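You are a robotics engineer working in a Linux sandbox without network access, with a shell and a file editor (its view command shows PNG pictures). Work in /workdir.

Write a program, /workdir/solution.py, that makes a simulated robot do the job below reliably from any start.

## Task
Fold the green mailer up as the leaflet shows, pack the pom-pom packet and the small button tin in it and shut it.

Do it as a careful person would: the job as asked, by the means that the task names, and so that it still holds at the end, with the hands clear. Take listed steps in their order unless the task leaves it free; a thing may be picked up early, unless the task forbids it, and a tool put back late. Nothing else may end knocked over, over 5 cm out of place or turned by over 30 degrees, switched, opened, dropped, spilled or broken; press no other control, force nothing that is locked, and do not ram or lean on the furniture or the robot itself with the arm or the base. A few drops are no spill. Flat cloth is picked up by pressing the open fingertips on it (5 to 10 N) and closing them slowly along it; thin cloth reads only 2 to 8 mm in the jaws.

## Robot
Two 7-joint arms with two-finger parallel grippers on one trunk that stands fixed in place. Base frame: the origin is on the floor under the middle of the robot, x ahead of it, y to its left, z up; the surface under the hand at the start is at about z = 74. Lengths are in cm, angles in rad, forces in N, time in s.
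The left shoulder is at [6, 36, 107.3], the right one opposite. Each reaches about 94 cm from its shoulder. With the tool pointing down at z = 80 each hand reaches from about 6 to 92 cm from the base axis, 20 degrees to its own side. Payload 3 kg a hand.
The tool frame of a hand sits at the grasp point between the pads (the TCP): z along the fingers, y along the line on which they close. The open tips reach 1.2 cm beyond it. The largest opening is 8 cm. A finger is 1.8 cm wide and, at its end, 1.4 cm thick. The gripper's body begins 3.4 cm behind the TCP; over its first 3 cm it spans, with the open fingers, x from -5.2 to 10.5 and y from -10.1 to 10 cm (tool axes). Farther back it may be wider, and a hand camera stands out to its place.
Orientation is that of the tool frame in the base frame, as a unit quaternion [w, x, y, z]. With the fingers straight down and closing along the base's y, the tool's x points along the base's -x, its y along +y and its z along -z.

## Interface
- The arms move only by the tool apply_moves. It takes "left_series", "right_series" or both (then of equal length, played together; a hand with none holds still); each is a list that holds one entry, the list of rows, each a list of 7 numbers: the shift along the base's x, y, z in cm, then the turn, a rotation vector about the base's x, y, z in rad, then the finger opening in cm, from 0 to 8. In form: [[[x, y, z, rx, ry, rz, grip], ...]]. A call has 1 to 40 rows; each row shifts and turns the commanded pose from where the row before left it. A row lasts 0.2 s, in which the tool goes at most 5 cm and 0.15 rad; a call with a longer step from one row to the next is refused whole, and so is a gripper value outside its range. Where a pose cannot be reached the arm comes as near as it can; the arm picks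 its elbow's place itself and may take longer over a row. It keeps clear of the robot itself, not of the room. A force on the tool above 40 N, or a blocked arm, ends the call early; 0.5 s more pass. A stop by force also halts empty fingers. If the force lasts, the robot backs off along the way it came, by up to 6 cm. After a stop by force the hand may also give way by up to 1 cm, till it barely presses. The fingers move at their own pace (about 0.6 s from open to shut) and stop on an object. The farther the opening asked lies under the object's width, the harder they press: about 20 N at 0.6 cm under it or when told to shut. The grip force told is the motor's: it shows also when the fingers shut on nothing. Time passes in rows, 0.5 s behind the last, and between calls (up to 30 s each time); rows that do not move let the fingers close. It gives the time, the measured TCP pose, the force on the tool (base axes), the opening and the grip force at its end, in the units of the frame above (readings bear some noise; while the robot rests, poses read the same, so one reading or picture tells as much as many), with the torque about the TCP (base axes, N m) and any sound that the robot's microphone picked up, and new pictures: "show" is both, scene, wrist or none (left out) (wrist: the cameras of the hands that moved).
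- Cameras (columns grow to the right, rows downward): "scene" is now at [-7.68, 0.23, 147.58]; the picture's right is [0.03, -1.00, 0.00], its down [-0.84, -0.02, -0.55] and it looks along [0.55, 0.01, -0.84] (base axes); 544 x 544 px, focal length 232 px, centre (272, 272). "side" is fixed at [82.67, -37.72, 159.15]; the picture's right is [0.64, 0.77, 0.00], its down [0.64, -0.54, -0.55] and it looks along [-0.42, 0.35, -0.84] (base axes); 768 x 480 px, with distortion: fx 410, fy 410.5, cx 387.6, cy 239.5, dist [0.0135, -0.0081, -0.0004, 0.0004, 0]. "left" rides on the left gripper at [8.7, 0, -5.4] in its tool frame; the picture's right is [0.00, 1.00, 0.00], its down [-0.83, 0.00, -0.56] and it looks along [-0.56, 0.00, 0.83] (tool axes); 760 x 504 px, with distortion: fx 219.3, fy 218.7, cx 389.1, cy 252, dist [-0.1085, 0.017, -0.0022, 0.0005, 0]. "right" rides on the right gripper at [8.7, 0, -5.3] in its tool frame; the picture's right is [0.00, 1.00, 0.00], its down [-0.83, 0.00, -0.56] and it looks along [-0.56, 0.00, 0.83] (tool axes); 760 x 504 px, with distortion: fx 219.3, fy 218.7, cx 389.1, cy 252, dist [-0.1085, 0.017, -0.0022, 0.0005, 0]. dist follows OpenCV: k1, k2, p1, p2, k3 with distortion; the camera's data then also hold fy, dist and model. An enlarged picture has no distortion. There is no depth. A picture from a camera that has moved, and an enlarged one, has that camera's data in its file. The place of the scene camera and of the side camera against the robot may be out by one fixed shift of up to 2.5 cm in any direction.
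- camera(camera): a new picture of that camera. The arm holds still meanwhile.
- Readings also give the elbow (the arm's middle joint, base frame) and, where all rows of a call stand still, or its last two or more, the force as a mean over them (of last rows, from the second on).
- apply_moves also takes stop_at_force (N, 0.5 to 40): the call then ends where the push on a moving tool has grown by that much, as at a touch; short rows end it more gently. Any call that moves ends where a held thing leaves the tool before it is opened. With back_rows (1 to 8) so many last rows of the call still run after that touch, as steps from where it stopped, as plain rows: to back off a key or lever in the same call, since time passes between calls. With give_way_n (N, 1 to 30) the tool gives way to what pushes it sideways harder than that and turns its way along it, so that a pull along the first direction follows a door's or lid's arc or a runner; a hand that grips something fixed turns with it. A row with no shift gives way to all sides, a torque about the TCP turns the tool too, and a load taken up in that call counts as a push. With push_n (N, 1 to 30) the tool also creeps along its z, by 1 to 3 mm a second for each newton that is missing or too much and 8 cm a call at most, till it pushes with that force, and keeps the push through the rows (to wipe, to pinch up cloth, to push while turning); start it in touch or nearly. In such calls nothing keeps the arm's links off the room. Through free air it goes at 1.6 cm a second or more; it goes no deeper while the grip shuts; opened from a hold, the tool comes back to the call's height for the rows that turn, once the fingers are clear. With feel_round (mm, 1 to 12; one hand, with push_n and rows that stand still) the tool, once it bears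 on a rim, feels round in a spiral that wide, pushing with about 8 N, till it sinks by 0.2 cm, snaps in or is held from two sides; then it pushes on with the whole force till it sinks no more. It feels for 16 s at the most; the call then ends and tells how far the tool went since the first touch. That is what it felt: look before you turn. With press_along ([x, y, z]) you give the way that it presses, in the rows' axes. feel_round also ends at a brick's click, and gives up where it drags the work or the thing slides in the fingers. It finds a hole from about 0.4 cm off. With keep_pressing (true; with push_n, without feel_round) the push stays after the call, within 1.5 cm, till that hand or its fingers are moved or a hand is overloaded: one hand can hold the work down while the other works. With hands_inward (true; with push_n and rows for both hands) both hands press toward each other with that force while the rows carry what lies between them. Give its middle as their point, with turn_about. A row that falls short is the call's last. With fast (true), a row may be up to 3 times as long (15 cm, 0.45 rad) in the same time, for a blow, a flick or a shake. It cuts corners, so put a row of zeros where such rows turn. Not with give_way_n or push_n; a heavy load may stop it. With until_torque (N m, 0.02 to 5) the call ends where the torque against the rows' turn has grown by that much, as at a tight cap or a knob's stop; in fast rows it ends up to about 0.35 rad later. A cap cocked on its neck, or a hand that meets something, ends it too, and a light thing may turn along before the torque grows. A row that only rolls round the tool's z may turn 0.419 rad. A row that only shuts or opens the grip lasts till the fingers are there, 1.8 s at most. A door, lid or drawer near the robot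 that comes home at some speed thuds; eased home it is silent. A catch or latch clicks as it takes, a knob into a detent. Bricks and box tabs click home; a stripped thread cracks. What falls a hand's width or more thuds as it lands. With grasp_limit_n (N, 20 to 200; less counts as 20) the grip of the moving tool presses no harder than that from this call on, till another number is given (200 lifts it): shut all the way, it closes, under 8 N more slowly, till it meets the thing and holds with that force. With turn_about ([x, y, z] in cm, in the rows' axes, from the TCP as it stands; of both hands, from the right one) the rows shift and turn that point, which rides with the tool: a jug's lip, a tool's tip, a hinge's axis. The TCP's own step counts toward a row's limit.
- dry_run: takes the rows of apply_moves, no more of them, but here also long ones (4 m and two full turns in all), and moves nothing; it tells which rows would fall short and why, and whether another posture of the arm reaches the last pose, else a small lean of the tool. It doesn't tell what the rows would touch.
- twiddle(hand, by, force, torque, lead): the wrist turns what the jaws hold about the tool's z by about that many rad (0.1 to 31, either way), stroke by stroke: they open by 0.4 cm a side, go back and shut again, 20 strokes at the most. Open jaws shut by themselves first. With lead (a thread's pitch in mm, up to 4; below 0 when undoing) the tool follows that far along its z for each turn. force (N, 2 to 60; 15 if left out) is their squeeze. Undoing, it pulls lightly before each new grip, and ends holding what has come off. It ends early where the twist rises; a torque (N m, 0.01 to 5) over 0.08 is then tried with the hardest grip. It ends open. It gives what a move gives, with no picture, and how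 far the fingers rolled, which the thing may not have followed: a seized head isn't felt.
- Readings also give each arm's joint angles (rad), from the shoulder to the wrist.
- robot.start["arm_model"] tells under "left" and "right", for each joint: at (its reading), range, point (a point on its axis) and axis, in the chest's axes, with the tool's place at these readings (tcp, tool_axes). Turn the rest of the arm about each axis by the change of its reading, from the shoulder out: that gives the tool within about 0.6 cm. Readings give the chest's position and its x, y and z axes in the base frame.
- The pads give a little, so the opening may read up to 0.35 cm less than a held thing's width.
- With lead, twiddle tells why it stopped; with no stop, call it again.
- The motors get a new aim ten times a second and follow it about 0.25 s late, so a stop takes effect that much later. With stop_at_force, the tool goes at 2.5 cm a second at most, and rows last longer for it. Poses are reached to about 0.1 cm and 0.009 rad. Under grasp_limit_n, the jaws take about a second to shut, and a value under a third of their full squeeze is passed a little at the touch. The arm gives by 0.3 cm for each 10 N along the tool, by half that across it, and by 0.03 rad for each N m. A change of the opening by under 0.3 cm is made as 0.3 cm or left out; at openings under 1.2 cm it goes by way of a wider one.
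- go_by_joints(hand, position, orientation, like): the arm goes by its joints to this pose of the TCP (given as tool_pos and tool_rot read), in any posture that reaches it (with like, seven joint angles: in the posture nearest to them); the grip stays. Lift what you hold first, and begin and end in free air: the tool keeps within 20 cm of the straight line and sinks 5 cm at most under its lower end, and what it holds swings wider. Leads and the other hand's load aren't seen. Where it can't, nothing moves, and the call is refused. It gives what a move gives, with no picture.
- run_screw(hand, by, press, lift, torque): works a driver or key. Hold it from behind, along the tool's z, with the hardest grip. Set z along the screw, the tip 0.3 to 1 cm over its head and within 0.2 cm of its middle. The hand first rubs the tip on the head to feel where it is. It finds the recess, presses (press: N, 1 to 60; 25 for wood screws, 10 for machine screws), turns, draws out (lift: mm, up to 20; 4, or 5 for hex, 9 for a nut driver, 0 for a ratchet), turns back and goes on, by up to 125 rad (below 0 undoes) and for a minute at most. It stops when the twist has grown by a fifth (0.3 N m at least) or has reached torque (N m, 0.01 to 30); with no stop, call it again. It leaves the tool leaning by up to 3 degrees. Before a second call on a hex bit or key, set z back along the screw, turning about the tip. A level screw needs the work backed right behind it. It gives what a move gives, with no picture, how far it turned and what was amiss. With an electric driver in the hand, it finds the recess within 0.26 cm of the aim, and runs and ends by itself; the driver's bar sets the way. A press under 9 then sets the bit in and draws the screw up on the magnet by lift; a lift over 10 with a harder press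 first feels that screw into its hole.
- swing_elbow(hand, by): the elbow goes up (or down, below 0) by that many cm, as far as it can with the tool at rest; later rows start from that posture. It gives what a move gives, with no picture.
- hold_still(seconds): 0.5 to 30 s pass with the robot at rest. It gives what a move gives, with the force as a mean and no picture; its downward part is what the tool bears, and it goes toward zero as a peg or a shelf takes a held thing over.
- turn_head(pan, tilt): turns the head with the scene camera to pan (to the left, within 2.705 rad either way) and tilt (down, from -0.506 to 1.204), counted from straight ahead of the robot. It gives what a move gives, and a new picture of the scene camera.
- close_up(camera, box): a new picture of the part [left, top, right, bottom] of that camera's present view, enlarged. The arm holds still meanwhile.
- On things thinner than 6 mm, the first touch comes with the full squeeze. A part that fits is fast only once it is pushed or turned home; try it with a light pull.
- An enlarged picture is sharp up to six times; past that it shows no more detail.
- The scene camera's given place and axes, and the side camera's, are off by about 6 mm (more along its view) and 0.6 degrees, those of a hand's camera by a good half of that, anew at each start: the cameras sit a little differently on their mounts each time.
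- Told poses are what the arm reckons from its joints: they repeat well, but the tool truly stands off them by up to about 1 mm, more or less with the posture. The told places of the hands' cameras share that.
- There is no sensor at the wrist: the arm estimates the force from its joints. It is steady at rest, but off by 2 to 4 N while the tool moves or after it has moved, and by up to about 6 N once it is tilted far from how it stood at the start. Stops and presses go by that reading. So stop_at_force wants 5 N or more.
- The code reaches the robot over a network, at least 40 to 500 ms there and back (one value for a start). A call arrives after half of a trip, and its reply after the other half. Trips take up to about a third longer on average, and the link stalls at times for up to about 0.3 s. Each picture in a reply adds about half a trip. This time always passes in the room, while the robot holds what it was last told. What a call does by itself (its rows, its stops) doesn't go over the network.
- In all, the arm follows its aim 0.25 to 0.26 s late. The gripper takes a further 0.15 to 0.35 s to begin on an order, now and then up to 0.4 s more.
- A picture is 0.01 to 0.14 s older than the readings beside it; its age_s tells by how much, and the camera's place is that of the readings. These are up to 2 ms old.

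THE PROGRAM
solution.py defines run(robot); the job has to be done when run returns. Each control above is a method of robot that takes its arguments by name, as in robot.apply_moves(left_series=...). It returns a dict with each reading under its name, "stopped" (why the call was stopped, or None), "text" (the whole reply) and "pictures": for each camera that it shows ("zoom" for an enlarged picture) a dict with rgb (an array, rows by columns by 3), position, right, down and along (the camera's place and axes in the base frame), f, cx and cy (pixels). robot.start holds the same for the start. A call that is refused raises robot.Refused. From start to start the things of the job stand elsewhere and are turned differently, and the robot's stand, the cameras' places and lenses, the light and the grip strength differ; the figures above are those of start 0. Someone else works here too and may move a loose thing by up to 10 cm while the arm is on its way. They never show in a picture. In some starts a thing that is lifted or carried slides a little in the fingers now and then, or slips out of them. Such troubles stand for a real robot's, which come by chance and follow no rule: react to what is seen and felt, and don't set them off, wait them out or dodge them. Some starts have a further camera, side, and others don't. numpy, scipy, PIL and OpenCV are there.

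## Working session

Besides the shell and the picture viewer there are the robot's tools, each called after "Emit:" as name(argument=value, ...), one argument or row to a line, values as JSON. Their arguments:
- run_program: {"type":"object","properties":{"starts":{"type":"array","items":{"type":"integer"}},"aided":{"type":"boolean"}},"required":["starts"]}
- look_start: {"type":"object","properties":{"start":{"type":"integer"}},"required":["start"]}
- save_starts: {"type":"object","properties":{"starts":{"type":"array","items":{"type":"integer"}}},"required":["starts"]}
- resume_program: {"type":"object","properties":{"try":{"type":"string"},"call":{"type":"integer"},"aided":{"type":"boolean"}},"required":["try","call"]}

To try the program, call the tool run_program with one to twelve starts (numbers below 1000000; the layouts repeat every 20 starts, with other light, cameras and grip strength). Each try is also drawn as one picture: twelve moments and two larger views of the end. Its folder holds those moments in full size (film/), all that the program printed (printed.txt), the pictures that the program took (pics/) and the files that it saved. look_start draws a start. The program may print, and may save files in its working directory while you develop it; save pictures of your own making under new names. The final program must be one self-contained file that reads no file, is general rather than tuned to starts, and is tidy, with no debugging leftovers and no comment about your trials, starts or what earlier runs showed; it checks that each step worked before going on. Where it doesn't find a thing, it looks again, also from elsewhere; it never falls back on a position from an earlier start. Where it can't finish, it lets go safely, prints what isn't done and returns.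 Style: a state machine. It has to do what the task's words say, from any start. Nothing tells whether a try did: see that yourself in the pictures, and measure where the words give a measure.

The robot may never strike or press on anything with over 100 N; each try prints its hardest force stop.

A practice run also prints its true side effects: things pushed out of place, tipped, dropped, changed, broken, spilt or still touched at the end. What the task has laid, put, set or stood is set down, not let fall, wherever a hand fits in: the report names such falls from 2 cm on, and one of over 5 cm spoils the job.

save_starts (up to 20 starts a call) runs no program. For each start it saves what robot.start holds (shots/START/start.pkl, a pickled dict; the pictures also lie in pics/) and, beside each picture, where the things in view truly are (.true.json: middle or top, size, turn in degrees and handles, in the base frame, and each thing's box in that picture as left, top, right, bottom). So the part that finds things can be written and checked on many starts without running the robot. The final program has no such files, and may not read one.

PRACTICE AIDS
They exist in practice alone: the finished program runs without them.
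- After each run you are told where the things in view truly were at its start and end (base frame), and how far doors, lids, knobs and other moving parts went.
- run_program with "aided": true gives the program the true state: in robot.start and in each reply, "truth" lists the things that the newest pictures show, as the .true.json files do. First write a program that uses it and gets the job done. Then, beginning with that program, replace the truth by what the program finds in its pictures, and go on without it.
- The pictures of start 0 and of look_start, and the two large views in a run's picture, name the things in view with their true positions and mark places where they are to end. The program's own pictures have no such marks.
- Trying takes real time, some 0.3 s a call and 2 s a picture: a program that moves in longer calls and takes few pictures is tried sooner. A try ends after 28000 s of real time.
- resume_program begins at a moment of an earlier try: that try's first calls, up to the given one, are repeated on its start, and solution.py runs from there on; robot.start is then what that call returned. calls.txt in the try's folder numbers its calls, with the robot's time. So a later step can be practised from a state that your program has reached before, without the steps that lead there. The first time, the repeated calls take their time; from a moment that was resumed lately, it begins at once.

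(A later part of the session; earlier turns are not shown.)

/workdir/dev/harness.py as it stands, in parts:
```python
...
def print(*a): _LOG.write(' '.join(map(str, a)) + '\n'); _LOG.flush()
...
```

```bash
cd /workdir; cat src/4_strokes.py; cat src/1_geometry.py
```

```text
# ---------------------------------------------------------------- holds and strokes

DOWN = lean(0, 0, 180)
UPRIGHT = (0, 10, 10, 135, 0, 30, -20)  # the arm's posture for a hand that points down
GRASP_SLANT, GRASP_HEIGHT = 12, 1.1
Leg = namedtuple("Leg", "poses speed spin dwell newtons", defaults=(3.0, 0.14, 0, None))  # so many newtons end it
Stroke = namedtuple("Stroke", "like legs")  # the arm's posture, and the legs to play in it
Hold = namedtuple("Hold", "like pose way newtons wall", defaults=(0, CARD))  # a press, or a pinch on a wall

ON_BASE = Hold((40, 35, 0, 120, 25, 58, 20), tip_at((3.2, 4, 0.8), lean(0, 38, 180), 8), (2, 0, 8), 24)
ON_BACK = Hold((-10, 50, 35, 108, 10, 50, 42), tip_at((10, 7, 0.8), lean(40, 38, 210), 0), (5, 1, 9), 16)
ON_SIDE = Hold((-20, 30, 30, 141, -30, 12, -55), tip_at((0, 20.3, 0.45), lean(90, 10, 90), 8), (0, 2, 9), 15)
ON_RIM = Hold((0, 25, 15, 130, 90, 80, 15), tip_at((0, 9, 6.6), lean(90, 85, -90), 8, (-0.9, 0, 1)), (0, 5, 4), 16)
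HANDLE = Hold((-15, 10, 40, 140, 0, 30, -70), tip_at((-WALL_X, 3, 4.6), lean(90, 0, 90), 4), (0, 0, 19))
LEVER = HANDLE._replace(pose=tip_at((-WALL_X, 7, 4.6), lean(90, 15, 90), 4))
FRONT_PINCH = Hold((-15, -1, 28, 147, 59, 42, -126), tip_at((-WALL_X, 5.9, 5.2), lean(90, 36, 90), 4), (-0.5, 5, 9))
SIDE_PINCH = Hold((0, 15, 35, 150, -130, 50, -26), tip_at((-1.7, 9, 5.3), lean(180, 55, 0), 3.5), (-5, 0, 7), wall=0.95)


def item_grasp(x, y, z, slant=GRASP_SLANT):
    """The fingertips at a place, the hand leaning clear of the upright lid."""
    return tip_at((x, y, z), lean(180, slant, 180), tip=(0, 0, 1))


def front_wall_stroke():
    """Catch the overhanging edge on the fingers' slant, then carry the wall well past upright."""
    def by_slant(angle):
        c, s = cos_sin(angle)
        return tip_at((-WALL_X - 6.02 * c, 4, 6.02 * s), lean(180, 28, 0), 0, (0.9, 0, 0.1))

    def by_tip(angle):
        c, s = cos_sin(angle)
        R = lean(180, np.interp(angle, (60, 90, 145), (28, 15, 30)), 0)
        return tip_at((-WALL_X - 5.1 * c - 0.15 * s, 4, 0.15 + 5.1 * s - 0.15 * c), R, 0, (0.8, 0, 1.15))

    start = by_slant(0)
    return Stroke((20, 28, 38, 149, -104, 40, -26), [
        Leg([start.shifted(12, 0, 16), start.shifted(-1.5, 0, 8), start.shifted(-1.5, 0, 3)]),
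        Leg([start.shifted(-1.3, 0, -0.4)], 1.0),
        Leg([start.shifted(-0.5, 0, -0.4), *map(by_slant, range(0, 31, 5))], 0.25),
        Leg([*map(by_tip, (*range(30, 151, 10), 155))], 0.6, dwell=6),
        Leg([*map(by_tip, range(150, 59, -10)), by_tip(60).shifted(-1, 0, 5)], 1.0)])


def lever_pose(angle):
    """The pinch on the front wall, with the base lifted about the back wall's crease."""
    c, s = cos_sin(angle)
    R, foot = turn((0, 1, 0), 0.4 * angle), vec(-WALL_X, 0, 0)
    return Pose(vec(WALL_X - 2 * WALL_X * c, 0, 2 * WALL_X * s) + R @ (LEVER.pose.p - foot), R @ LEVER.pose.R, None)


def back_wall_stroke(rest):
    """Get under the raised end of the lid, sweep it over and slide down to press the wall itself."""
    def behind(angle, radius, slant):
        c, s = cos_sin(angle)
        R, out = lean(0, slant, 180), vec(s, 0, -c)
        tip = min(vec((0.9, 0, 1), (0.7, 0, 1.2), (-0.9, 0, 1), (-0.7, 0, 1.2)), key=lambda corner: R @ corner @ out)
        return tip_at(vec(WALL_X + radius * c, 0, 0.15 + radius * s) + 0.15 * out, R, 0, tip)

    rise = [behind(a, np.interp(a, (rest, 55, 100), (22.6, 22.1, 21)), np.interp(a, (20, 100), (-10, 18)))
            for a in np.linspace(rest - 3, 100, 14)]
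    over = [behind(*key) for key in ((120, 21, 25), (128, 17, 33), (135, 12, 33), (142, 8, 30),
                                     (147, 5.8, 25), (152, 5.7, 21), (158, 5.7, 17))]
    start, end = behind(rest - 5, 24.8, -10), behind(78, 21, 13)
    return Stroke((20, 45, 18, 80, -20, 55, 32), [
        Leg([start.shifted(-6, 8, 12), start.shifted(z=7), start]),
        Leg(rise + over[:4], 1.1),
        Leg(over[4:], 0.4, dwell=6),
        Leg([*over[-2::-1], rise[-1], end, end.shifted(z=5), end.shifted(-2, 20, 5)], 1.5)])


def flap_pusher(hinge, angle, toward, slant, camera, grip, radius, height):
    """Open jaws astride an upright flap, the outer pad bearing on it as it swings to the front."""
    c, s = cos_sin(angle)
    R, along, inward = lean(toward, slant, camera), vec(-s, c, 0), vec(-c, -s, 0)
    y = -np.sign(R[:, 1] @ inward) * grip / 2
    pose = tip_at(vec(*hinge, height) + radius * along, R, grip, (0, y, 1.2))
    pad = pose.p + vec(*[(x, y, z) for x in (-0.9, 0.9) for z in (0, 1.2)]) @ R.T
    return pose.shifted(*-inward * (((pad - vec(*hinge, 0)) @ inward).max() + CARD / 2))


def back_ear_stroke():
    way = [flap_pusher((WALL_X, 8.99), *key) for key in (
        (0, 88, 28, 92, 8, 4.5, 1.4), (15, 90, 28, 96, 7.8, 4.5, 1.4), (30, 94, 28, 106, 6.8, 4.5, 1.7),
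        (50, 102, 25, 130, 5.4, 4.5, 2.8), (70, 120, 17, 156, 4.4, 4.5, 3.6), (90, 180, 13, 174, 3.4, 4.5, 3.8),
        (110, 200, 15, 180, 3, 4.5, 4), (130, 200, 16, 180, 3, 4.4, 4.1), (150, 195, 17, 180, 3, 4.3, 4.2),
        (165, 190, 17, 180, 3, 4.2, 4.2), (175, 190, 17, 180, 3, 4.2, 4.2))]
    loose = way[5].opened(4)
    return Stroke((-5, 22, 18, 131, 50, 34, -122), [
        Leg([way[0].shifted(2.5, 6, 3), way[0].shifted(2.5)]),
        Leg(way[:9], 0.5, 0.08),
        Leg(way[9:], 0.4, dwell=5),
        Leg([*way[9:5:-1], loose, loose.shifted(-1, 1, 6)], 1.2)])


def front_ear_stroke():
    def pushing(angle):
        c, s = cos_sin(angle)
        radius, height = np.interp(angle, (-20, 40), (4.4, 4.1)), np.interp(angle, (30, 145), (2.3, 3.5))
        point = vec(-WALL_X, 8.99, height) + radius * vec(s, c, 0) - CARD / 2 * vec(c, -s, 0)
        return tip_at(point, lean(90, 38, 180), 8, (np.interp(angle, (85, 95), (-0.8, 0.8)), 4, 1.2))

    way = [*map(pushing, (*range(-20, 121, 20), 135, 145))]
    return Stroke((10, 10, 10, 140, 80, 30, -50), [
        Leg([way[0].shifted(-2, 2, 6), way[0].shifted(-2, 0, 0.3), way[0]], 2.0),
        Leg(way[:3], 0.5, 0.1),
        Leg(way[3:], 0.7, 0.1, dwell=5),
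        Leg([*way[8:4:-1], way[5].shifted(0, 2, 6)], 1.2)])


def back_wall_nudge():
    """Tip the back wall in by its lid and let it come back slowly, so that it stays upright."""
    def at(x, y, z):
        return tip_at((x, y, z), DOWN, 0)

    return Stroke(UPRIGHT, [
        Leg([at(4, 20, 27), at(15.5, 4, 27), at(15.5, 4, 20)]),
        Leg([at(10, 4, 21), at(3.3, 4, 21.3)], 0.8, dwell=2),
        Leg([at(9, 4, 21.3), at(11, 4, 27)], 0.5),
        Leg([at(2, 20, 27)])])


def side_hook(x, y, z, slant=33):
    return tip_at((x, y, z), lean(90, slant, 180), 8, (0, 4, 1.2))


def side_arc(angle):
    """The outer pad under the end of the side's panels, which stand at an angle."""
    (c, s), slant = cos_sin(angle), np.interp(angle, (30, 90), (33, 15))
    lean_c, lean_s = cos_sin(slant)
    y = SIDE_Y + 13.2 * c + 0.15 * s - 1.5 * lean_s + np.interp(angle, (50, 90), (0, 0.3))
    return side_hook(np.interp(angle, (15, 60), (-4.2, -2)), y, 0.15 + 13.2 * s - 1.5 * lean_c, slant)


def inner_pad(y, z, grip, slant=19):
    """The jaws across a side, with the tip of the inner pad at a place."""
    c, s = cos_sin(slant)
    x = np.interp(z, (5, 10), (-1.8, -3))
    return Pose(vec(x, y + grip / 2, z + 1.2 * c + 0.7 * s), lean(180, slant, 180), grip)


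def astride(angle):
    """One pad on the outer wall, the other on the inner panel, which points down by an angle."""
    c, s = cos_sin(angle)
    inner, outer = 8.64 - 4.05 * c - 0.15 * s, np.interp(angle, (10, 50), (10.2, 9.5))
    pose = inner_pad(inner, 6.55 - 4.05 * s + 0.15 * c, outer - inner, np.interp(angle, (10, 50), (19, 4)))
    return Leg([pose], 0.25)


def roll_stroke():
    """Stand the side up and roll its inner panel over the ears, ending with the jaws astride both."""
    def standing(angle):
        c, s = cos_sin(angle)
        return inner_pad(SIDE_Y + 13.2 * c + 0.15 * s + 1.45, 13.2 * s - 2, 5.4)

    def rolling(angle):
        (c, s), (half_c, half_s) = cos_sin(angle), cos_sin(angle / 2)
        radius = np.interp(angle, (0, 90), (4.7, 5.4))
        y, z = SIDE_Y - 0.68 * half_s - radius * s + 0.15 * c, 6.46 + 0.68 * half_c + radius * c + 0.15 * s
        return inner_pad(y + 1.45, z, 5.4)

    return Stroke((15, -12, -4, 152, -12, 21, 21), [
        Leg([standing(38).shifted(z=8), standing(38)], 2.0),
        Leg([*map(standing, range(38, 91, 4))], 0.8),
        Leg([*map(rolling, range(10, 91, 10))], 0.6),
        *map(astride, (10, 25, 40, 50, 60, 70))])


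def gathering_stroke():
    """Get astride a side again that was rolled in and has sprung open."""
    def outer_pad(y, z, slant, grip):
        return tip_at((-1.8, y, z), lean(90, slant, 180), grip, (0, grip / 2, 1.2))

    start = outer_pad(16, 4, 33, 8)
    return Stroke((-25, 25, 45, 135, 75, 40, -55), [
        Leg([start.shifted(z=8), start], 2.0),
        *[Leg([outer_pad(*key)], 0.4, 0.06) for key in ((9.8, 4.4, 33, 8), (9.7, 4.2, 22, 7), (9.7, 4, 10, 5.5))],
        *map(astride, (40, 50, 60, 70))])


def side_jaws(y, z, grip, roll=0):
    """The jaws astride a side wall, rolled so that the top of the hand leans outward."""
    return Pose(vec(-1.8, y, z), turn((1, 0, 0), -roll) @ lean(180, 4, 180), grip)


def squeeze_stroke(gap):
    """Slacken the jaws, then close them while they rock, which walks the tabs over the floor."""
    return Stroke(None, [Leg([side_jaws(9.47 - gap / 2, 3.75, gap + 0.5, -4)], 0.2),
                         Leg([side_jaws(9, 3.9, 0.75, 4)], 0.1, 0.025)])


def seating_stroke():
    """Press the top of the side wall with the palm."""
    return Stroke(None, [Leg([side_jaws(9, 3.8, 0.9)], 0.1), Leg([side_jaws(9, 2.9, 0.9)], 0.06, newtons=24),
                         Leg([side_jaws(9, 3.8, 0.9)], 0.2)])


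def wing_stroke():
    """Like a back ear, but higher and ahead of the hinge, as the lid gives way to the push."""
    way = [flap_pusher((5.3 - 2.2 * cos_sin(key[0])[0] * min(1, (key[0] + 5) / 20), 8.2), *key, 4, 11.5) for key in (
        (-5, 88, 28, 92, 8), (15, 90, 28, 96, 7.8), (30, 94, 28, 106, 6.8), (50, 102, 25, 130, 5.4),
        (70, 120, 19, 156, 4.4), (90, 180, 18, 174, 3.4), (110, 195, 20, 180, 3), (130, 195, 20, 180, 3),
        (145, 190, 20, 180, 3), (155, 190, 20, 180, 3))]
    loose = way[5].opened(4.5)
    return Stroke((-10, 18, 33, 135, 41, 26, -104), [
        Leg([way[0].shifted(2.5, 8, 3), way[0].shifted(2.5)]),
        Leg(way, 0.5, 0.08, dwell=5),
        Leg(way[-2:4:-1], 1.2),
        Leg([loose, loose.shifted(-3, 1, 8)])])


def lid_end(lid, y):
    """The flap's crease, with the lid leaning forward by an angle from upright."""
    c, s = cos_sin(lid)
    return LID_HINGE + vec(-LID_LENGTH * s, y, LID_LENGTH * c)


def flap_stroke(rest):
    """Pinch the tuck flap and kink it against the lid, which bends back meanwhile."""
    def along_flap(lid, flap, grip=None, radius=4.6):
        c, s = cos_sin(flap)
        return Pose(lid_end(lid, 3.5) + radius * vec(-s, 0, c), lean(180, flap, 90), grip)

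    start = along_flap(rest, rest, 4)
    return Stroke((-10, 24, 46, 112, -21, 53, -44), [
        Leg([start.shifted(0, 16, 8), start.shifted(z=6), start], 2.0),
        Leg([start.opened(1.2)]), Leg([start.opened(0)]),
        Leg([along_flap(*key) for key in ((-12, 15), (-25, 30), (-35, 45), (-45, 60))], 0.5, 0.08, dwell=5),
        Leg([along_flap(-30, 45), along_flap(-20, 40)], 0.7),
        Leg([along_flap(-20, 40, 4)]), Leg([along_flap(-20, 40, 4, 10)])])


def closing_stroke():
    """Take lid and flap between the fingertips, steer the flap in behind the front wall and press home."""
    def jaws(front, slant, grip):
        c, s = cos_sin(slant)
        return tip_at(front + vec(c, 0, s) * grip / 2, lean(180, slant, 90), grip)

    def on_flap(lid, flap, slant, slack=0.0):
        c, s = cos_sin(lid + flap)
        front = lid_end(lid, 3) + 4.2 * vec(-s, 0, c) + 0.15 * vec(c, 0, s)
        (c, s), across = cos_sin(lid), cos_sin(lid - slant)[0]
        return jaws(front, slant, min(8, (0.15 - (front - lid_end(lid, 3)) @ vec(c, 0, s)) / across + slack))

    def on_lid(lid, x, z):
        (c, s), front = cos_sin(lid), vec(x, 3, z)
        return jaws(front, np.degrees(np.arcsin((0.15 - (front - LID_HINGE) @ vec(c, 0, s)) / 6)) - 90 + lid, 6)

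    steer = [on_flap(*key) for key in (
        (-20, 70, -15, 3.6), (-18, 90, -15, 3.6), (-17, 104, -15, 3.6), (-17, 104, -15, 2.4), (-17, 104, -15, 1.2),
        (-15, 105, -15), (0, 109, -13), (15, 109, -5), (30, 109, 5), (45, 109, 14), (55, 109, 17), (60, 108, 18))]
    home = [on_lid(*key) for key in (
        (66, -4.8, 7.1), (72, -4.9, 7.1), (78, -5.1, 7.1), (84, -5.6, 7.3), (89, -6, 7.3), (96, -6, 7.3))]
    return Stroke((-10, 24, 46, 112, -21, 53, -44), [
        Leg([steer[0].shifted(0, 16, 7), steer[0].shifted(z=5), steer[0].shifted(z=1)], 2.0),
        *[Leg([pose], 0.5, 0.08) for pose in steer],
        *[Leg([pose], 0.3, 0.05) for pose in home[:-1]],
        Leg(home[-1:], 0.1, 0.02, dwell=6, newtons=12),
        Leg([home[-1].shifted(z=1)], 0.3), Leg([home[-1].shifted(z=10)])])
"""Fold the green mailer, pack the pom-pom packet and the button tin in it, and shut it.

Lengths are in cm and angles in degrees. The mailer's own frame has its origin under the middle
of the base, x toward the lid and y to the left. Strokes are written in that frame for the left
hand (side +1) and are mirrored for the right one (side -1).
"""
from collections import Counter, namedtuple
from contextlib import suppress
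from dataclasses import dataclass, field, replace
from functools import partial

import cv2
import numpy as np
from scipy.optimize import least_squares, minimize
from scipy.spatial.transform import Rotation

LEFT, RIGHT = 1, -1
HAND = {LEFT: "left", RIGHT: "right"}


class Trouble(Exception):
    """A step did not go as it should."""


class Dropped(Trouble):
    """What a hand held has left it."""


# ---------------------------------------------------------------- geometry

def vec(*values):
    return np.array(values, float)


def cos_sin(angle):
    return np.cos(np.radians(angle)), np.sin(np.radians(angle))


def wrap(angle):
    return (angle + 180) % 360 - 180


def turn(axis, angle):
    return Rotation.from_rotvec(vec(*axis) * np.radians(angle)).as_matrix()


def rotvec(matrix):
    return Rotation.from_matrix(matrix).as_rotvec()


def lean(toward, by, camera):
    """A hand whose top leans toward one azimuth, with its camera standing toward another."""
    c, s = cos_sin(toward)
    return turn((-s, c, 0), by) @ turn((0, 0, 1), camera) @ np.diag([1.0, -1.0, -1.0])


class Pose(namedtuple("Pose", "p R grip")):
    """The TCP's place, the tool's axes and the opening (None keeps it)."""

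    def shifted(self, x=0.0, y=0.0, z=0.0):
        return self._replace(p=self.p + vec(x, y, z))

    def opened(self, grip):
        return self._replace(grip=grip)


def tip_at(point, R, grip=None, tip=(0, 0, 1.2)):
    """The pose that puts a point of the fingers, given in tool axes, at a place."""
    return Pose(vec(*point) - R @ vec(*tip), R, grip)


@dataclass(frozen=True)
class Frame:
    """A place and a heading on the table."""
    x: float
    y: float
    z: float
    yaw: float

    @property
    def R(self):
        return turn((0, 0, 1), self.yaw)

    def world(self, points):
        return np.asarray(points, float) @ self.R.T + vec(self.x, self.y, self.z)

    def local(self, points):
        return (np.asarray(points, float) - vec(self.x, self.y, self.z)) @ self.R

    def pose(self, side, pose):
        """A left-hand pose in this frame, as the hand on that side takes it."""
        mirror = np.diag([1.0, side, 1.0])
        return Pose(self.world(mirror @ pose.p), self.R @ mirror @ pose.R @ mirror, pose.grip)

    def off(self, other):
        """How far the two frames are apart, at a hand's width from their origins."""
        return np.hypot(self.x - other.x, self.y - other.y) + 0.2 * abs(wrap(self.yaw - other.yaw))


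# ---------------------------------------------------------------- the mailer's card

CARD = 0.3
WALL_X, WALL_TOP, SIDE_Y = 5.65, 6.6, 9.32
CENTRE = vec(5, 0, 0)  # of the flat blank's weight
LID_HINGE, LID_LENGTH = vec(5.8, 0, 6.45), 10.97
Panel = namedtuple("Panel", "parent hinge outward corners")


def cut_panels():
    """The blank: each panel with its parent, its hinge and its outline as it lies flat.

    Base and back wall have no parent: each stands off the table about the crease between them.
    """
    def both(half):
        return half + [(x, -y) for x, y in reversed(half)]

    notch = [(-11.87 + 1.1 * c, 1.1 * s) for c, s in map(cos_sin, (15, 45, 70, 90))]
    corner = [(26.2 + 2.42 * s, 5.38 + 2.42 * c) for c, s in map(cos_sin, (0, 22, 45, 68, 90))]
    ear = [(11.7, 8.99), (11.55, 11.85), (10.1, 14.25), (6.45, 14.25), (6.0, 13.9), (5.95, 8.99)]
    wing = [(22.4, 8.2), (20.5, 13.65), (17.0, 13.65), (16.1, 13.1), (14.4, 11.9), (13.4, 10.9),
            (12.8, 10.0), (12.35, 8.9), (12.3, 8.2)]
    panels = {
        "base": (None, (5.65, 0), (-1, 0), both([(-5.65, 9.32), (5.65, 9.32)])),
        "front": ("base", (-5.65, 0), (-1, 0), both(notch + [(-11.87, 9.05), (-5.65, 9.05)])),
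        "back": (None, (5.65, 0), (1, 0), both([(5.65, 9.05), (11.95, 9.05)])),
        "lid": ("back", (11.95, 0), (1, 0), both([(11.95, 8.3), (22.92, 8.3)])),
        "flap": ("lid", (22.92, 0), (1, 0), both([(22.92, 7.8)] + corner)),
    }
    for s, name in HAND.items():
        for part, parent, y, corners in (
                ("front ear", "front", 8.99, [(-x, y) for x, y in ear]),
                ("back ear", "back", 8.99, ear),
                ("wing", "lid", 8.2, wing),
                ("outer", "base", 9.32, [(-5.85, 9.32), (-5.85, 15.63), (5.85, 15.63), (5.85, 9.32)]),
                ("top", name + " outer", 15.63, [(-5.4, 15.63), (-5.4, 16.31), (5.4, 16.31), (5.4, 15.63)]),
                ("inner", name + " top", 16.31, [(-5.4, 16.31), (-5.1, 22.5), (5.1, 22.5), (5.4, 16.31)])):
            panels[f"{name} {part}"] = (parent, (0, s * y), (0, s), [(a, s * b) for a, b in corners])
    return {name: Panel(parent, vec(*hinge, 0), vec(*outward, 0), np.array([(x, y, 0.0) for x, y in corners]))
            for name, (parent, hinge, outward, corners) in panels.items()}


def along_rim(corners, step=0.5):
    """Points round an outline, each with the outward normal of its edge."""
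    ahead = np.roll(corners, -1, 0)
    sense = np.sign(np.cross(corners, ahead)[:, 2].sum())
    points, normals = [], []
    for a, b in zip(corners, ahead):
        length = np.linalg.norm(b - a)
        count = int(length / step) + 1
        points += [a + (b - a) * (i + 0.5) / count for i in range(count)]
        normals += [np.cross(b - a, vec(0, 0, sense)) / length] * count
    return np.array(points), np.array(normals)


PANELS = cut_panels()
RIMS = {name: along_rim(panel.corners) for name, panel in PANELS.items()}


@dataclass(frozen=True)
class Mailer(Frame):
    """Where the mailer is and how far each of its creases is folded."""
    folds: dict = field(default_factory=dict)

    def folded(self, folds):
        return replace(self, folds={**self.folds, **folds})

    def placements(self):
        """For each panel, the turn and shift that take it from the flat blank to where it is."""
        placed, lying = {}, (self.R, vec(self.x, self.y, self.z + CARD / 2))
        for name, (parent, hinge, outward, _) in PANELS.items():
            R, t = placed[name] = placed.get(parent, lying)
            if self.folds.get(name):
                fold = turn((outward[1], -outward[0], 0), self.folds[name])
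                placed[name] = R @ fold, t + R @ (hinge - fold @ hinge)
        return placed

    def faces(self, eye):
        """The same, for the face of each panel that is seen from a point."""
        return {name: (R, t + R[:, 2] * np.sign(R[:, 2] @ (eye - t)) * CARD / 2)
                for name, (R, t) in self.placements().items()}
```

```bash
cd /workdir; ls runs/103_start165 runs/103_start165/pics | head -150; tail -70 runs/103_start165/calls.txt | cut -c1-200
```

```text
runs/103_start165:
calls.txt
film
film.png
pics
printed.txt
solution.py

runs/103_start165/pics:
000_left.json
000_left.png
000_right.json
000_right.png
000_scene.json
000_scene.png
000_side.json
000_side.png
002_scene.json
002_scene.png
005_left.json
005_left.png
009_left.json
009_left.png
013_left.json
013_left.png
015_zoom.json
015_zoom.png
017_zoom.json
017_zoom.png
018_zoom.json
018_zoom.png
024_right.json
024_right.png
027_right.json
027_right.png
041_zoom.json
041_zoom.png
043_zoom.json
043_zoom.png
061_zoom.json
061_zoom.png
076_zoom.json
076_zoom.png
077_zoom.json
077_zoom.png
078_zoom.json
078_zoom.png
086_zoom.json
086_zoom.png
109_zoom.json
109_zoom.png
114_zoom.json
114_zoom.png
120_zoom.json
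120_zoom.png
128_zoom.json
128_zoom.png
136_zoom.json
136_zoom.png
153_zoom.json
153_zoom.png
157_zoom.json
157_zoom.png
170_zoom.json
170_zoom.png
184_zoom.json
184_zoom.png
192_zoom.json
192_zoom.png
197_zoom.json
197_zoom.png
201_zoom.json
201_zoom.png
205_zoom.json
205_zoom.png
223_zoom.json
223_zoom.png
233_zoom.json
233_zoom.png
239_zoom.json
239_zoom.png
257_zoom.json
257_zoom.png
267_zoom.json
267_zoom.png
274_zoom.json
274_zoom.png
297_zoom.json
297_zoom.png
337_zoom.json
337_zoom.png
341_zoom.json
341_zoom.png
356_zoom.json
356_zoom.png
385_zoom.json
385_zoom.png
400_zoom.json
400_zoom.png
415_zoom.json
415_zoom.png
416_zoom.json
416_zoom.png
417_zoom.json
417_zoom.png
421_left.json
421_left.png
424_left.json
424_left.png
432_left.json
432_left.png
440_left.json
440_left.png
444_zoom.json
444_zoom.png
445_zoom.json
445_zoom.png
449_right.json
449_right.png
452_right.json
452_right.png
460_right.json
460_right.png
468_right.json
468_right.png
475_zoom.json
475_zoom.png
488_zoom.json
488_zoom.png
496_zoom.json
496_zoom.png
509_zoom.json
509_zoom.png
527_zoom.json
527_zoom.png
531_zoom.json
531_zoom.png
552_zoom.json
552_zoom.png
556_zoom.json
556_zoom.png
570_zoom.json
570_zoom.png
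574_zoom.json
574_zoom.png
459 989.4 s apply_moves
460 990.6 s apply_moves
461 996.5 s apply_moves
462 1002.3 s hold_still
463 1004.6 s apply_moves
464 1006.0 s apply_moves
465 1008.8 s apply_moves
466 1011.8 s apply_moves
467 1014.9 s go_by_joints
468 1016.3 s apply_moves
469 1017.7 s apply_moves
470 1021.7 s go_by_joints
471 1022.9 s apply_moves
472 1023.1 s close_up
473 1028.2 s go_by_joints
474 1029.6 s apply_moves
475 1032.2 s apply_moves
476 1032.5 s close_up
477 1034.8 s apply_moves
478 1036.0 s apply_moves
479 1037.4 s apply_moves
480 1040.5 s go_by_joints
481 1042.0 s apply_moves
482 1046.1 s apply_moves
483 1047.6 s apply_moves
484 1049.1 s apply_moves
485 1055.3 s apply_moves
486 1061.2 s hold_still
487 1063.5 s apply_moves
488 1064.8 s apply_moves
489 1067.5 s apply_moves
490 1070.3 s apply_moves
491 1073.4 s go_by_joints
492 1074.7 s apply_moves
493 1076.0 s apply_moves
494 1080.0 s go_by_joints
495 1081.2 s apply_moves
496 1081.5 s close_up
497 1086.3 s go_by_joints
498 1087.5 s apply_moves
499 1090.2 s apply_moves
500 1090.5 s close_up
501 1092.8 s apply_moves
502 1094.2 s apply_moves
503 1095.6 s apply_moves
504 1098.8 s go_by_joints
505 1100.4 s apply_moves
506 1105.5 s apply_moves
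507 1108.0 s apply_moves
508 1111.3 s go_by_joints
509 1113.0 s apply_moves
510 1114.4 s apply_moves
511 1118.3 s go_by_joints
512 1119.5 s apply_moves
513 1119.8 s close_up
514 1124.6 s go_by_joints
515 1126.0 s apply_moves
516 1128.5 s apply_moves
517 1128.8 s close_up
518 1131.2 s apply_moves
519 1132.6 s apply_moves
520 1134.0 s apply_moves
521 1137.2 s go_by_joints
522 1142.3 s apply_moves
523 1144.4 s apply_moves
524 1147.9 s go_by_joints
525 1149.4 s apply_moves
526 1150.8 s apply_moves
527 1154.7 s go_by_joints
528 1156.0 s apply_moves
```

```bash
cd /workdir; python3 dev/sheet.py 103_start165 'pics/5*_zoom.png' 4 480; cat dev/sheet.py | head -30
```

```text
/workdir/runs/103_start165 7
import sys,cv2,glob,numpy as np,os
# sheet.py [run] pattern cols width [idx...]
runs=sorted(glob.glob('/workdir/runs/*'))
run=runs[-1] if sys.argv[1]=='-' else [r for r in runs if os.path.basename(r).startswith(sys.argv[1])][0]
f=sorted(glob.glob(f'{run}/{sys.argv[2]}')); cols=int(sys.argv[3]); W=int(sys.argv[4])
if len(sys.argv)>5: f=[f[int(i)] for i in sys.argv[5:]]
I=[]
for x in f:
    a=cv2.imread(x); a=cv2.resize(a,(W,int(a.shape[0]*W/a.shape[1])),interpolation=cv2.INTER_AREA if W<a.shape[1] else cv2.INTER_CUBIC)
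    cv2.putText(a,os.path.basename(x)[:-4],(4,16),0,0.5,(0,0,255),2); I.append(a)
rows=[]
for i in range(0,len(I),cols):
    r=I[i:i+cols]; H=max(a.shape[0] for a in r)
    r=[np.pad(a,((0,H-a.shape[0]),(0,0),(0,0))) for a in r]+[np.zeros((H,W,3),np.uint8)]*(cols-len(r))
    rows.append(np.hstack(r))
cv2.imwrite('/tmp/s.png',np.vstack(rows)); print(run,len(f))
```

View /tmp/s.png

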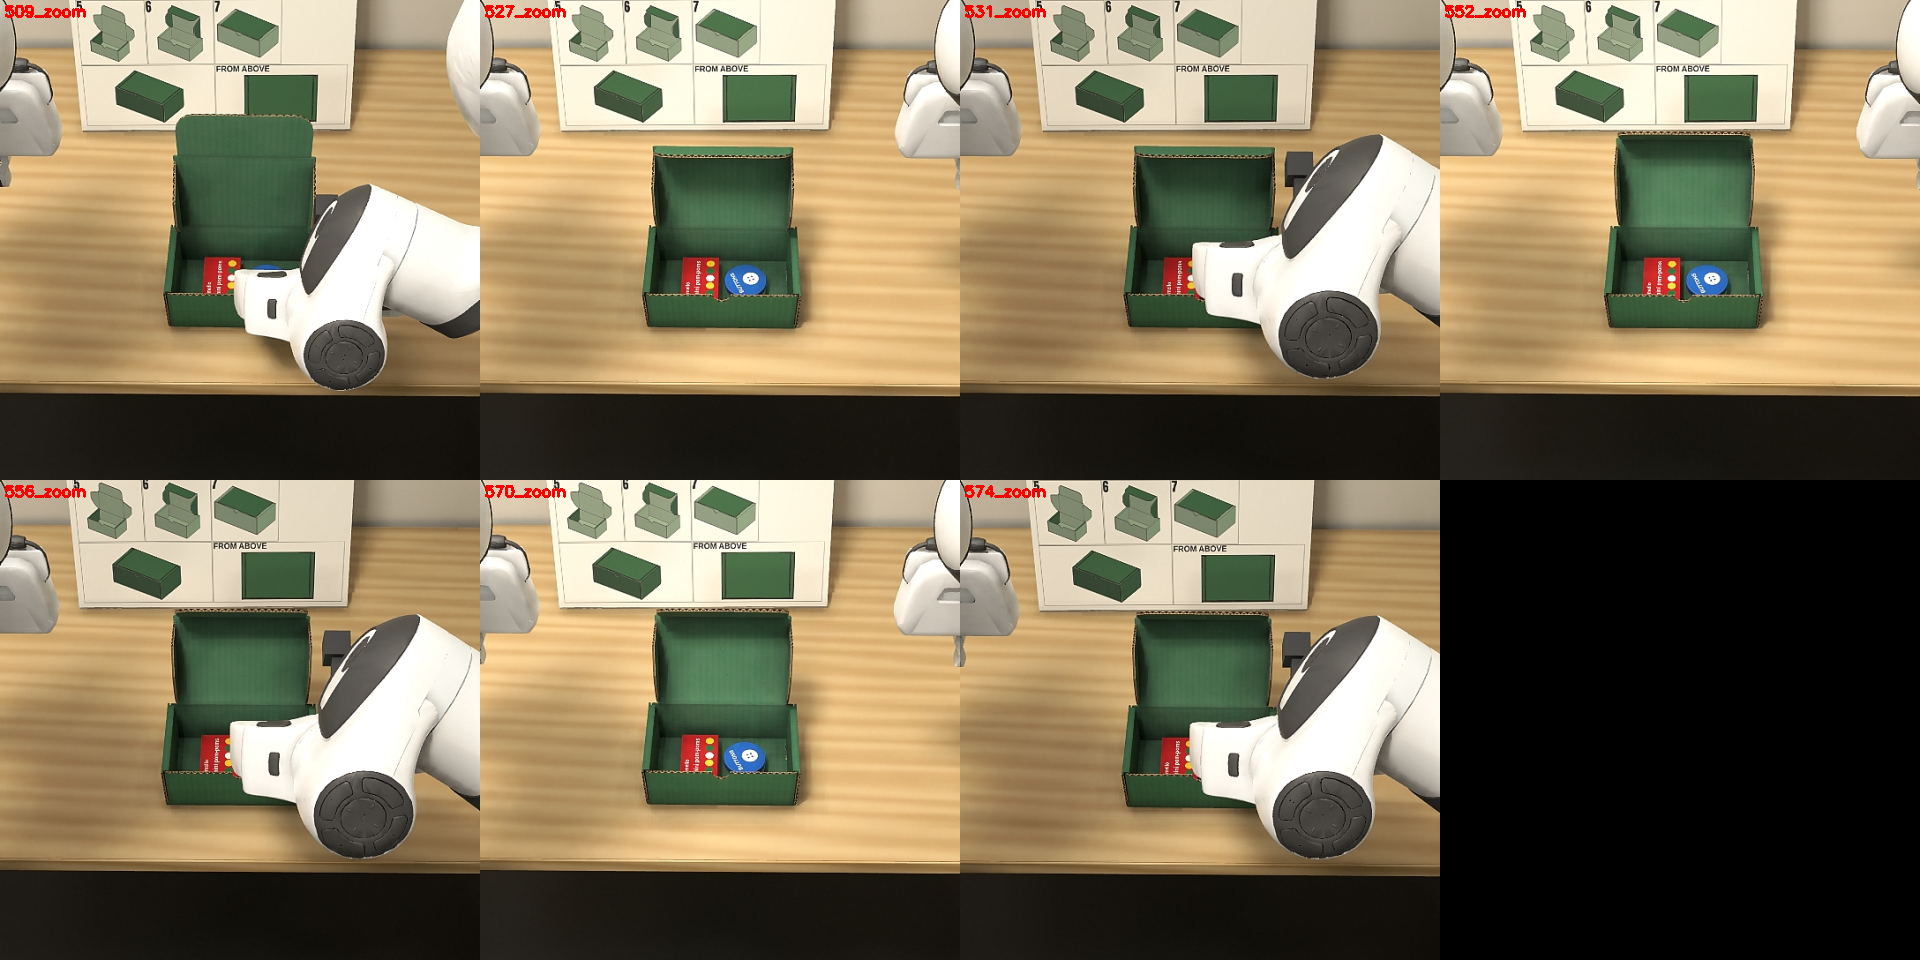

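```bash
cd /workdir; cat > solution.py <<'E'
def run(robot):
    print(robot.start["text"][:1500])
    r = robot.camera(camera="left")
    r = robot.close_up(camera="scene", box=[200,170,340,310])
    print(r.get("truth"))
    try:
        robot.camera(camera="side")
    except Exception as e: print(e)
E
cat dev/build.sh; tail -32 runs/103_start172/calls.txt | head -0; grep -n "" runs/103_start172/calls.txt | sed -n '95,175p' | cut -d: -f2 | tr '\n' ';'
```

```text
#!/bin/bash
# dev/build.sh [final | RUN:STATE] ['python settings']
cd /workdir; cat src/[1-9]*.py > solution.py
if [ "$1" != final ]; then
  cat dev/harness.py >> solution.py
  if [ -n "$1" ] && [ "$1" != - ]; then f=$(ls runs/${1%:*}*/state_${1#*:}_*.txt | sort -V | head -1); echo "STATE='$(cat $f)'" >> solution.py; echo $f; fi
  echo "$2" >> solution.py
fi
python3 -m py_compile solution.py
95 162.9 s close_up;96 166.2 s apply_moves;97 167.5 s apply_moves;98 168.9 s apply_moves;99 171.5 s apply_moves;100 171.6 s close_up;101 173.5 s apply_moves;102 175.9 s apply_moves;103 178.4 s go_by_joints;104 181.7 s go_by_joints;105 182.9 s apply_moves;106 185.2 s apply_moves;107 185.3 s close_up;108 188.4 s apply_moves;109 189.7 s apply_moves;110 191.1 s apply_moves;111 192.7 s go_by_joints;112 194.3 s apply_moves;113 196.6 s apply_moves;114 196.7 s close_up;115 198.2 s apply_moves;116 199.0 s apply_moves;117 200.2 s hold_still;118 202.0 s apply_moves;119 203.0 s apply_moves;120 203.8 s apply_moves;121 204.7 s apply_moves;122 210.7 s apply_moves;123 216.3 s hold_still;124 219.3 s apply_moves;125 220.8 s apply_moves;126 222.2 s apply_moves;127 224.3 s go_by_joints;128 229.1 s apply_moves;129 229.2 s close_up;130 233.0 s go_by_joints;131 234.7 s apply_moves;132 236.4 s apply_moves;133 236.5 s close_up;134 238.0 s apply_moves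;135 238.8 s apply_moves;136 239.9 s hold_still;137 241.8 s apply_moves;138 242.6 s apply_moves;139 243.4 s apply_moves;140 244.3 s apply_moves;141 245.1 s apply_moves;142 246.3 s apply_moves;143 248.3 s apply_moves;144 251.2 s go_by_joints;145 251.3 s close_up;146 253.2 s go_by_joints;147 254.4 s apply_moves;148 258.0 s apply_moves;149 266.7 s apply_moves;150 270.5 s apply_moves;151 273.2 s apply_moves;152 279.8 s hold_still;153 281.3 s apply_moves;154 282.4 s apply_moves;155 285.0 s apply_moves;156 288.6 s apply_moves;157 290.1 s go_by_joints;158 291.1 s apply_moves;159 292.6 s apply_moves;160 296.0 s go_by_joints;161 297.0 s apply_moves;162 297.1 s close_up;163 297.9 s close_up;164 301.8 s go_by_joints;165 303.6 s apply_moves;166 303.8 s close_up;167 305.3 s apply_moves;168 306.1 s apply_moves;169 307.2 s hold_still;170 309.1 s apply_moves;171 310.1 s apply_moves;172 310.9 s apply_moves;173 311.0 s close_up;174 313.0 s go_by_joints;175 314.2 s apply_moves;
```

Emit:
resume_program(
  try="103_start165",
  call=487,
  aided=true,
)

```text
start 165: the program ran to its end; ended at 1065 s after 3 calls; force stops 0; side effects: kit mailer flap is still touched; kit mailer right side is still touched; kit mailer right inner is still touched; picture: runs/104_start165/film.png
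truly, at the start (base frame, cm): green mailer middle [50.7, 2.2, 74.1], turned -99.0 degrees; pom-pom packet middle [71.7, 39.4, 74.9], turned -65.0 degrees; green mailer inside top [51.0, 2.1, 74.3], turned -99.0 degrees; small button tin middle [50.3, -29.6, 74.9], turned 24.0 degrees; holder rod middle [55.1, 65.2, 77.1], turned 89.0 degrees; holder rod middle [60.3, 65.2, 77.1], turned 89.0 degrees; green mailer right back ear middle [57.4, -10.6, 74.1], turned to 0.0 degrees (shut 90.0, open 0.0); green mailer right wall top middle [48.1, -13.6, 74.1], turned to 0.0 degrees (shut 90.0, open 0.0); green mailer right outer wall middle [48.6, -10.2, 74.1], turned to -0.0 degrees (shut 90.0, open 0.0); green mailer right inner wall middle [47.5, -17.0, 74.1], turned to 0.0 degrees (shut 90.0, open 0.0); rod rest middle [60.5, 62.5, 75.5], turned -90.0 degrees; locking pin middle [66.3, 68.7, 76.6], turned -90.0 degrees; green mailer right lid wing middle [66.2, -11.0, 74.1], turned to 0.0 degrees (shut 90.0, open 0.0); green mailer right front ear middle [40.3, -7.8, 74.1], turned to -0.0 degrees (shut 90.0, open 0.0); end board middle [60.5, 55.3, 79.1], turned -90.0 degrees; green mailer back wall middle [59.4, 0.8, 74.1], turned to -0.0 degrees (shut 90.0, open 0.0)
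truly, at the end (base frame, cm): green mailer middle [52.6, -0.3, 74.2], turned -90.0 degrees; pom-pom packet middle [52.7, 2.6, 75.3], turned 0.0 degrees; green mailer inside top [53.0, -0.3, 74.3], turned -90.0 degrees; small button tin middle [53.0, -3.2, 75.3], turned 23.0 degrees; green mailer right wall top middle [52.6, -9.3, 80.5], turned to 86.8 degrees (shut 90.0, open 0.0); green mailer right front ear middle [49.4, -9.3, 77.2], turned to 89.5 degrees (shut 90.0, open 0.0); green mailer right inner wall middle [52.6, -9.0, 77.4], turned to 93.6 degrees (shut 90.0, open 0.0); green mailer right outer wall middle [52.6, -9.6, 77.3], turned to 89.6 degrees (shut 90.0, open 0.0); green mailer tuck flap middle [62.2, -0.3, 91.3], turned to 85.6 degrees (shut 90.0, open 0.0); green mailer right back ear middle [55.8, -9.3, 77.2], turned to 89.5 degrees (shut 90.0, open 0.0); green mailer left lid wing middle [59.5, 7.8, 86.3], turned to 91.8 degrees (shut 90.0, open 0.0); green mailer front wall middle [46.9, -0.3, 77.3], turned to 89.9 degrees (shut 90.0, open 0.0); green mailer lid middle [61.4, -0.3, 85.0], turned to -32.3 degrees (shut 90.0, open 0.0); green mailer right lid wing middle [59.4, -8.4, 86.3], turned to 90.8 degrees (shut 90.0, open 0.0); green mailer back wall middle [58.3, -0.3, 77.3], turned to 88.9 degrees (shut 90.0, open 0.0); green mailer left wall top middle [52.6, 8.7, 80.5], turned to 91.3 degrees (shut 90.0, open 0.0)
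truly, parts that move: green mailer right back ear turns from 90 (shut) to 0 (open) degrees: 0 at the start, -41.9 to 158 on the way, 89.5 at the end; green mailer right wall top turns from 90 (shut) to 0 (open) degrees: 0 at the start, -0.2 to 99.1 on the way, 86.8 at the end; green mailer right outer wall turns from 90 (shut) to 0 (open) degrees: -0 at the start, -0.2 to 90.4 on the way, 89.6 at the end; green mailer right inner wall turns from 90 (shut) to 0 (open) degrees: 0 at the start, 0 to 110.6 on the way, 93.6 at the end; green mailer right lid wing turns from 90 (shut) to 0 (open) degrees: 0 at the start, -0.2 to 155.3 on the way, 90.8 at the end; green mailer right front ear turns from 90 (shut) to 0 (open) degrees: -0 at the start, -41.5 to 135.9 on the way, 89.5 at the end; green mailer back wall turns from 90 (shut) to 0 (open) degrees: -0 at the start, -0 to 151.8 on the way, 88.9 at the end; green mailer left inner wall turns from 90 (shut) to 0 (open) degrees: 0 at the start, 0 to 110.4 on the way, 88.1 at the end
 'small button tin', 'centre': [53.0, -3.2, 75.3], 'size': [5.3, 5.3, 1.9], 'yaw': 23.0, 'tilt': 0, 'foot_top_z': [74.3, 76.2]}, {'name': 'green mailer right wall top', 'centre': [52.6, -9.3, 80.5], 'moves': 'turns', 'axis': [-1.0, 0.0, 0.0], 'pivot': [52.6, -9.6, 80.5], 'now': 86.8, 'shut_open': [90.0, 0.0]}, {'name': 'green mailer right front ear', 'centre': [49.4, -9.3, 77.2], 'handles': [[51.4, -9.3, 76.8]], 'moves': 'turns', 'axis': [0.0, 0.0, 1.0], 'pivot': [46.9, -9.3, 77.4], 'now': 89.5, 'shut_open': [90.0, 0.0]}, {'name': 'green mailer right inner wall', 'centre': [52.6, -9.0, 77.4], 'handles': [[52.6, -9.0, 75.1]], 'moves': 'turns', 'axis': [-1.0, 0.0, 0.0], 'pivot': [52.6, -9.0, 80.5], 'now': 93.6, 'shut_open': [90.0, 0.0]}, {'name':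 'green mailer right outer wall', 'centre': [52.6, -9.6, 77.3], 'moves': 'turns', 'axis': [-1.0, 0.0, 0.0], 'pivot': [52.6, -9.6, 74.2], 'now': 89.6, 'shut_open': [90.0, 0.0]}, {'name': 'green mailer tuck flap', 'centre': [62.2, -0.3, 91.3], 'handles': [[60.6, -0.3, 92.5]], 'moves': 'turns', 'axis': [0.0, -1.0, 0.0], 'pivot': [64.4, -0.3, 89.6], 'now': 85.6, 'shut_open': [90.0, 0.0]}, {'name': 'green mailer right back ear', 'centre': [55.8, -9.3, 77.2], 'handles': [[53.8, -9.3, 76.9]], 'moves': 'turns', 'axis': [-0.02, 0.0, -1.0], 'pivot': [58.3, -9.3, 77.4], 'now': 89.5, 'shut_open': [90.0, 0.0]}, {'name': 'green mailer left lid wing', 'centre': [59.5, 7.8, 86.3], 'handles': [[58.2, 7.8, 88.5]], 'moves': 'turns', 'axis': [0.55, 0.0, 0.83], 'pivot': [61.3, 7.9, 84.9], 'now': 91.8, 'shut_open': [90.0, 0.0]}, {'name': 'green mailer front wall', 'centre': [46.9, -0.3, 77.3], 'moves': 'turns', 'axis': [0.0, 1.0, 0.0], 'pivot': [46.9, -0.3, 74.2], 'now': 89.9, 'shut_open': [90.0, 0.0]}, {'name': 'green mailer lid', 'centre': [61.4, -0.3, 85.0], 'moves': 'turns', 'axis': [0.0, -1.0, 0.0], 'pivot': [58.3, -0.3, 80.4], 'now': -32.3, 'shut_open': [90.0, 0.0]}, {'name': 'green mailer right lid wing', 'centre': [59.4, -8.4, 86.3], 'handles': [[58.2, -8.4, 88.5]], 'moves': 'turns', 'axis': [-0.55, 0.0, -0.83], 'pivot': [61.3, -8.5, 84.9], 'now': 90.8, 'shut_open': [90.0, 0.0]}, {'name': 'green mailer back wall', 'centre': [58.3, -0.3, 77.3], 'moves': 'turns', 'axis': [0.0, -1.0, 0.0], 'pivot': [58.2, -0.3, 74.1], 'now': 88.9, 'shut_open': [90.0, 0.0]}, {'name': 'green mailer left wall top', 'centre': [52.6, 8.7, 80.5], 'moves': 'turns', 'axis': [1.0, 0.0, 0.0], 'pivot': [52.6, 9.1, 80.5], 'now': 91.3, 'shut_open': [90.0, 0.0]}]
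```

```bash
cd /workdir; head -c 1600 runs/104_start165/printed.txt; python3 dev/sheet.py 104_start165 'pics/*.png' 3 640
```

```text
time_s: 1063.5
left_tool_pos: [59.47, 3.27, 94.39]
left_tool_rot: [0.243, 0.662, 0.666, 0.242]
left_contact_force: [0.4, -0.4, -2.2]
left_ft_torque: [0.1, -0.18, -0.17]
left_opening: 0.0
left_grip_force: 18.5
left_joint angles: [0.168, 0.309, 0.386, 2.145, -1.449, 0.431, 0.227]
left_elbow: [22.1, 30.09, 135.11]
right_tool_pos: [50.16, -9.33, 79.99]
right_tool_rot: [-0.001, 0.887, 0.0, 0.462]
right_contact_force: [-2.2, -1.3, 1.7]
right_ft_torque: [0.11, 0.13, 0.13]
right_opening: 0.94
right_grip_force: 22.8
right_joint angles: [0.286, 0.443, 0.344, 2.428, -2.325, 0.831, -0.382]
right_elbow: [24.91, -27.51, 132.5]
left joints allow a turn about the tool's z of: [3.84, -1.745]
chest position: [0.02, 0.0, 107.29]
chest axes: [[1.0, 0.0, 0.0], [0.0, 1.0, 0.0], [0.0, 0.0, 1.0]]
head pan, tilt: [0.002, 0.972]
[{'name': 'green mailer', 'centre': [52.6, -0.3, 74.2], 'size': [18.6, 11.3, 0.3], 'yaw': -90.0, 'tilt': 0, 'foot_top_z': [74.0, 74.3]}, {'name': 'pom-pom packet', 'centre': [52.7, 2.6, 75.3], 'size': [8.5, 4.8, 1.9], 'yaw': 0.0, 'tilt': 0, 'foot_top_z': [74.3, 76.2]}, {'name': 'green mailer inside', 'top': [53.0, -0.3, 74.3], 'size': [14.2, 8.6], 'yaw': -90.0}, {'name': 'small button tin', 'centre': [53.0, -3.2, 75.3], 'size': [5.3, 5.3, 1.9], 'yaw': 23.0, 'tilt': 0, 'foot_top_z': [74.3, 76.2]}, {'name': 'green mailer right wall top', 'centre': [52.6, -9.3, 80.5], 'moves': 'turns', 'axis': [-1.0, 0.0, 0.0], 'pivot': [52.6, -9.6, 80.5], 'now': 86.8, 'shut_open': [90.0, 0.0]}, {'name': 'green mailer right front ear', 'centre': [49.4, -9.3, 77.2], 'handles': [[51.4, -9.3, 76.8/workdir/runs/104_start165 3
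```

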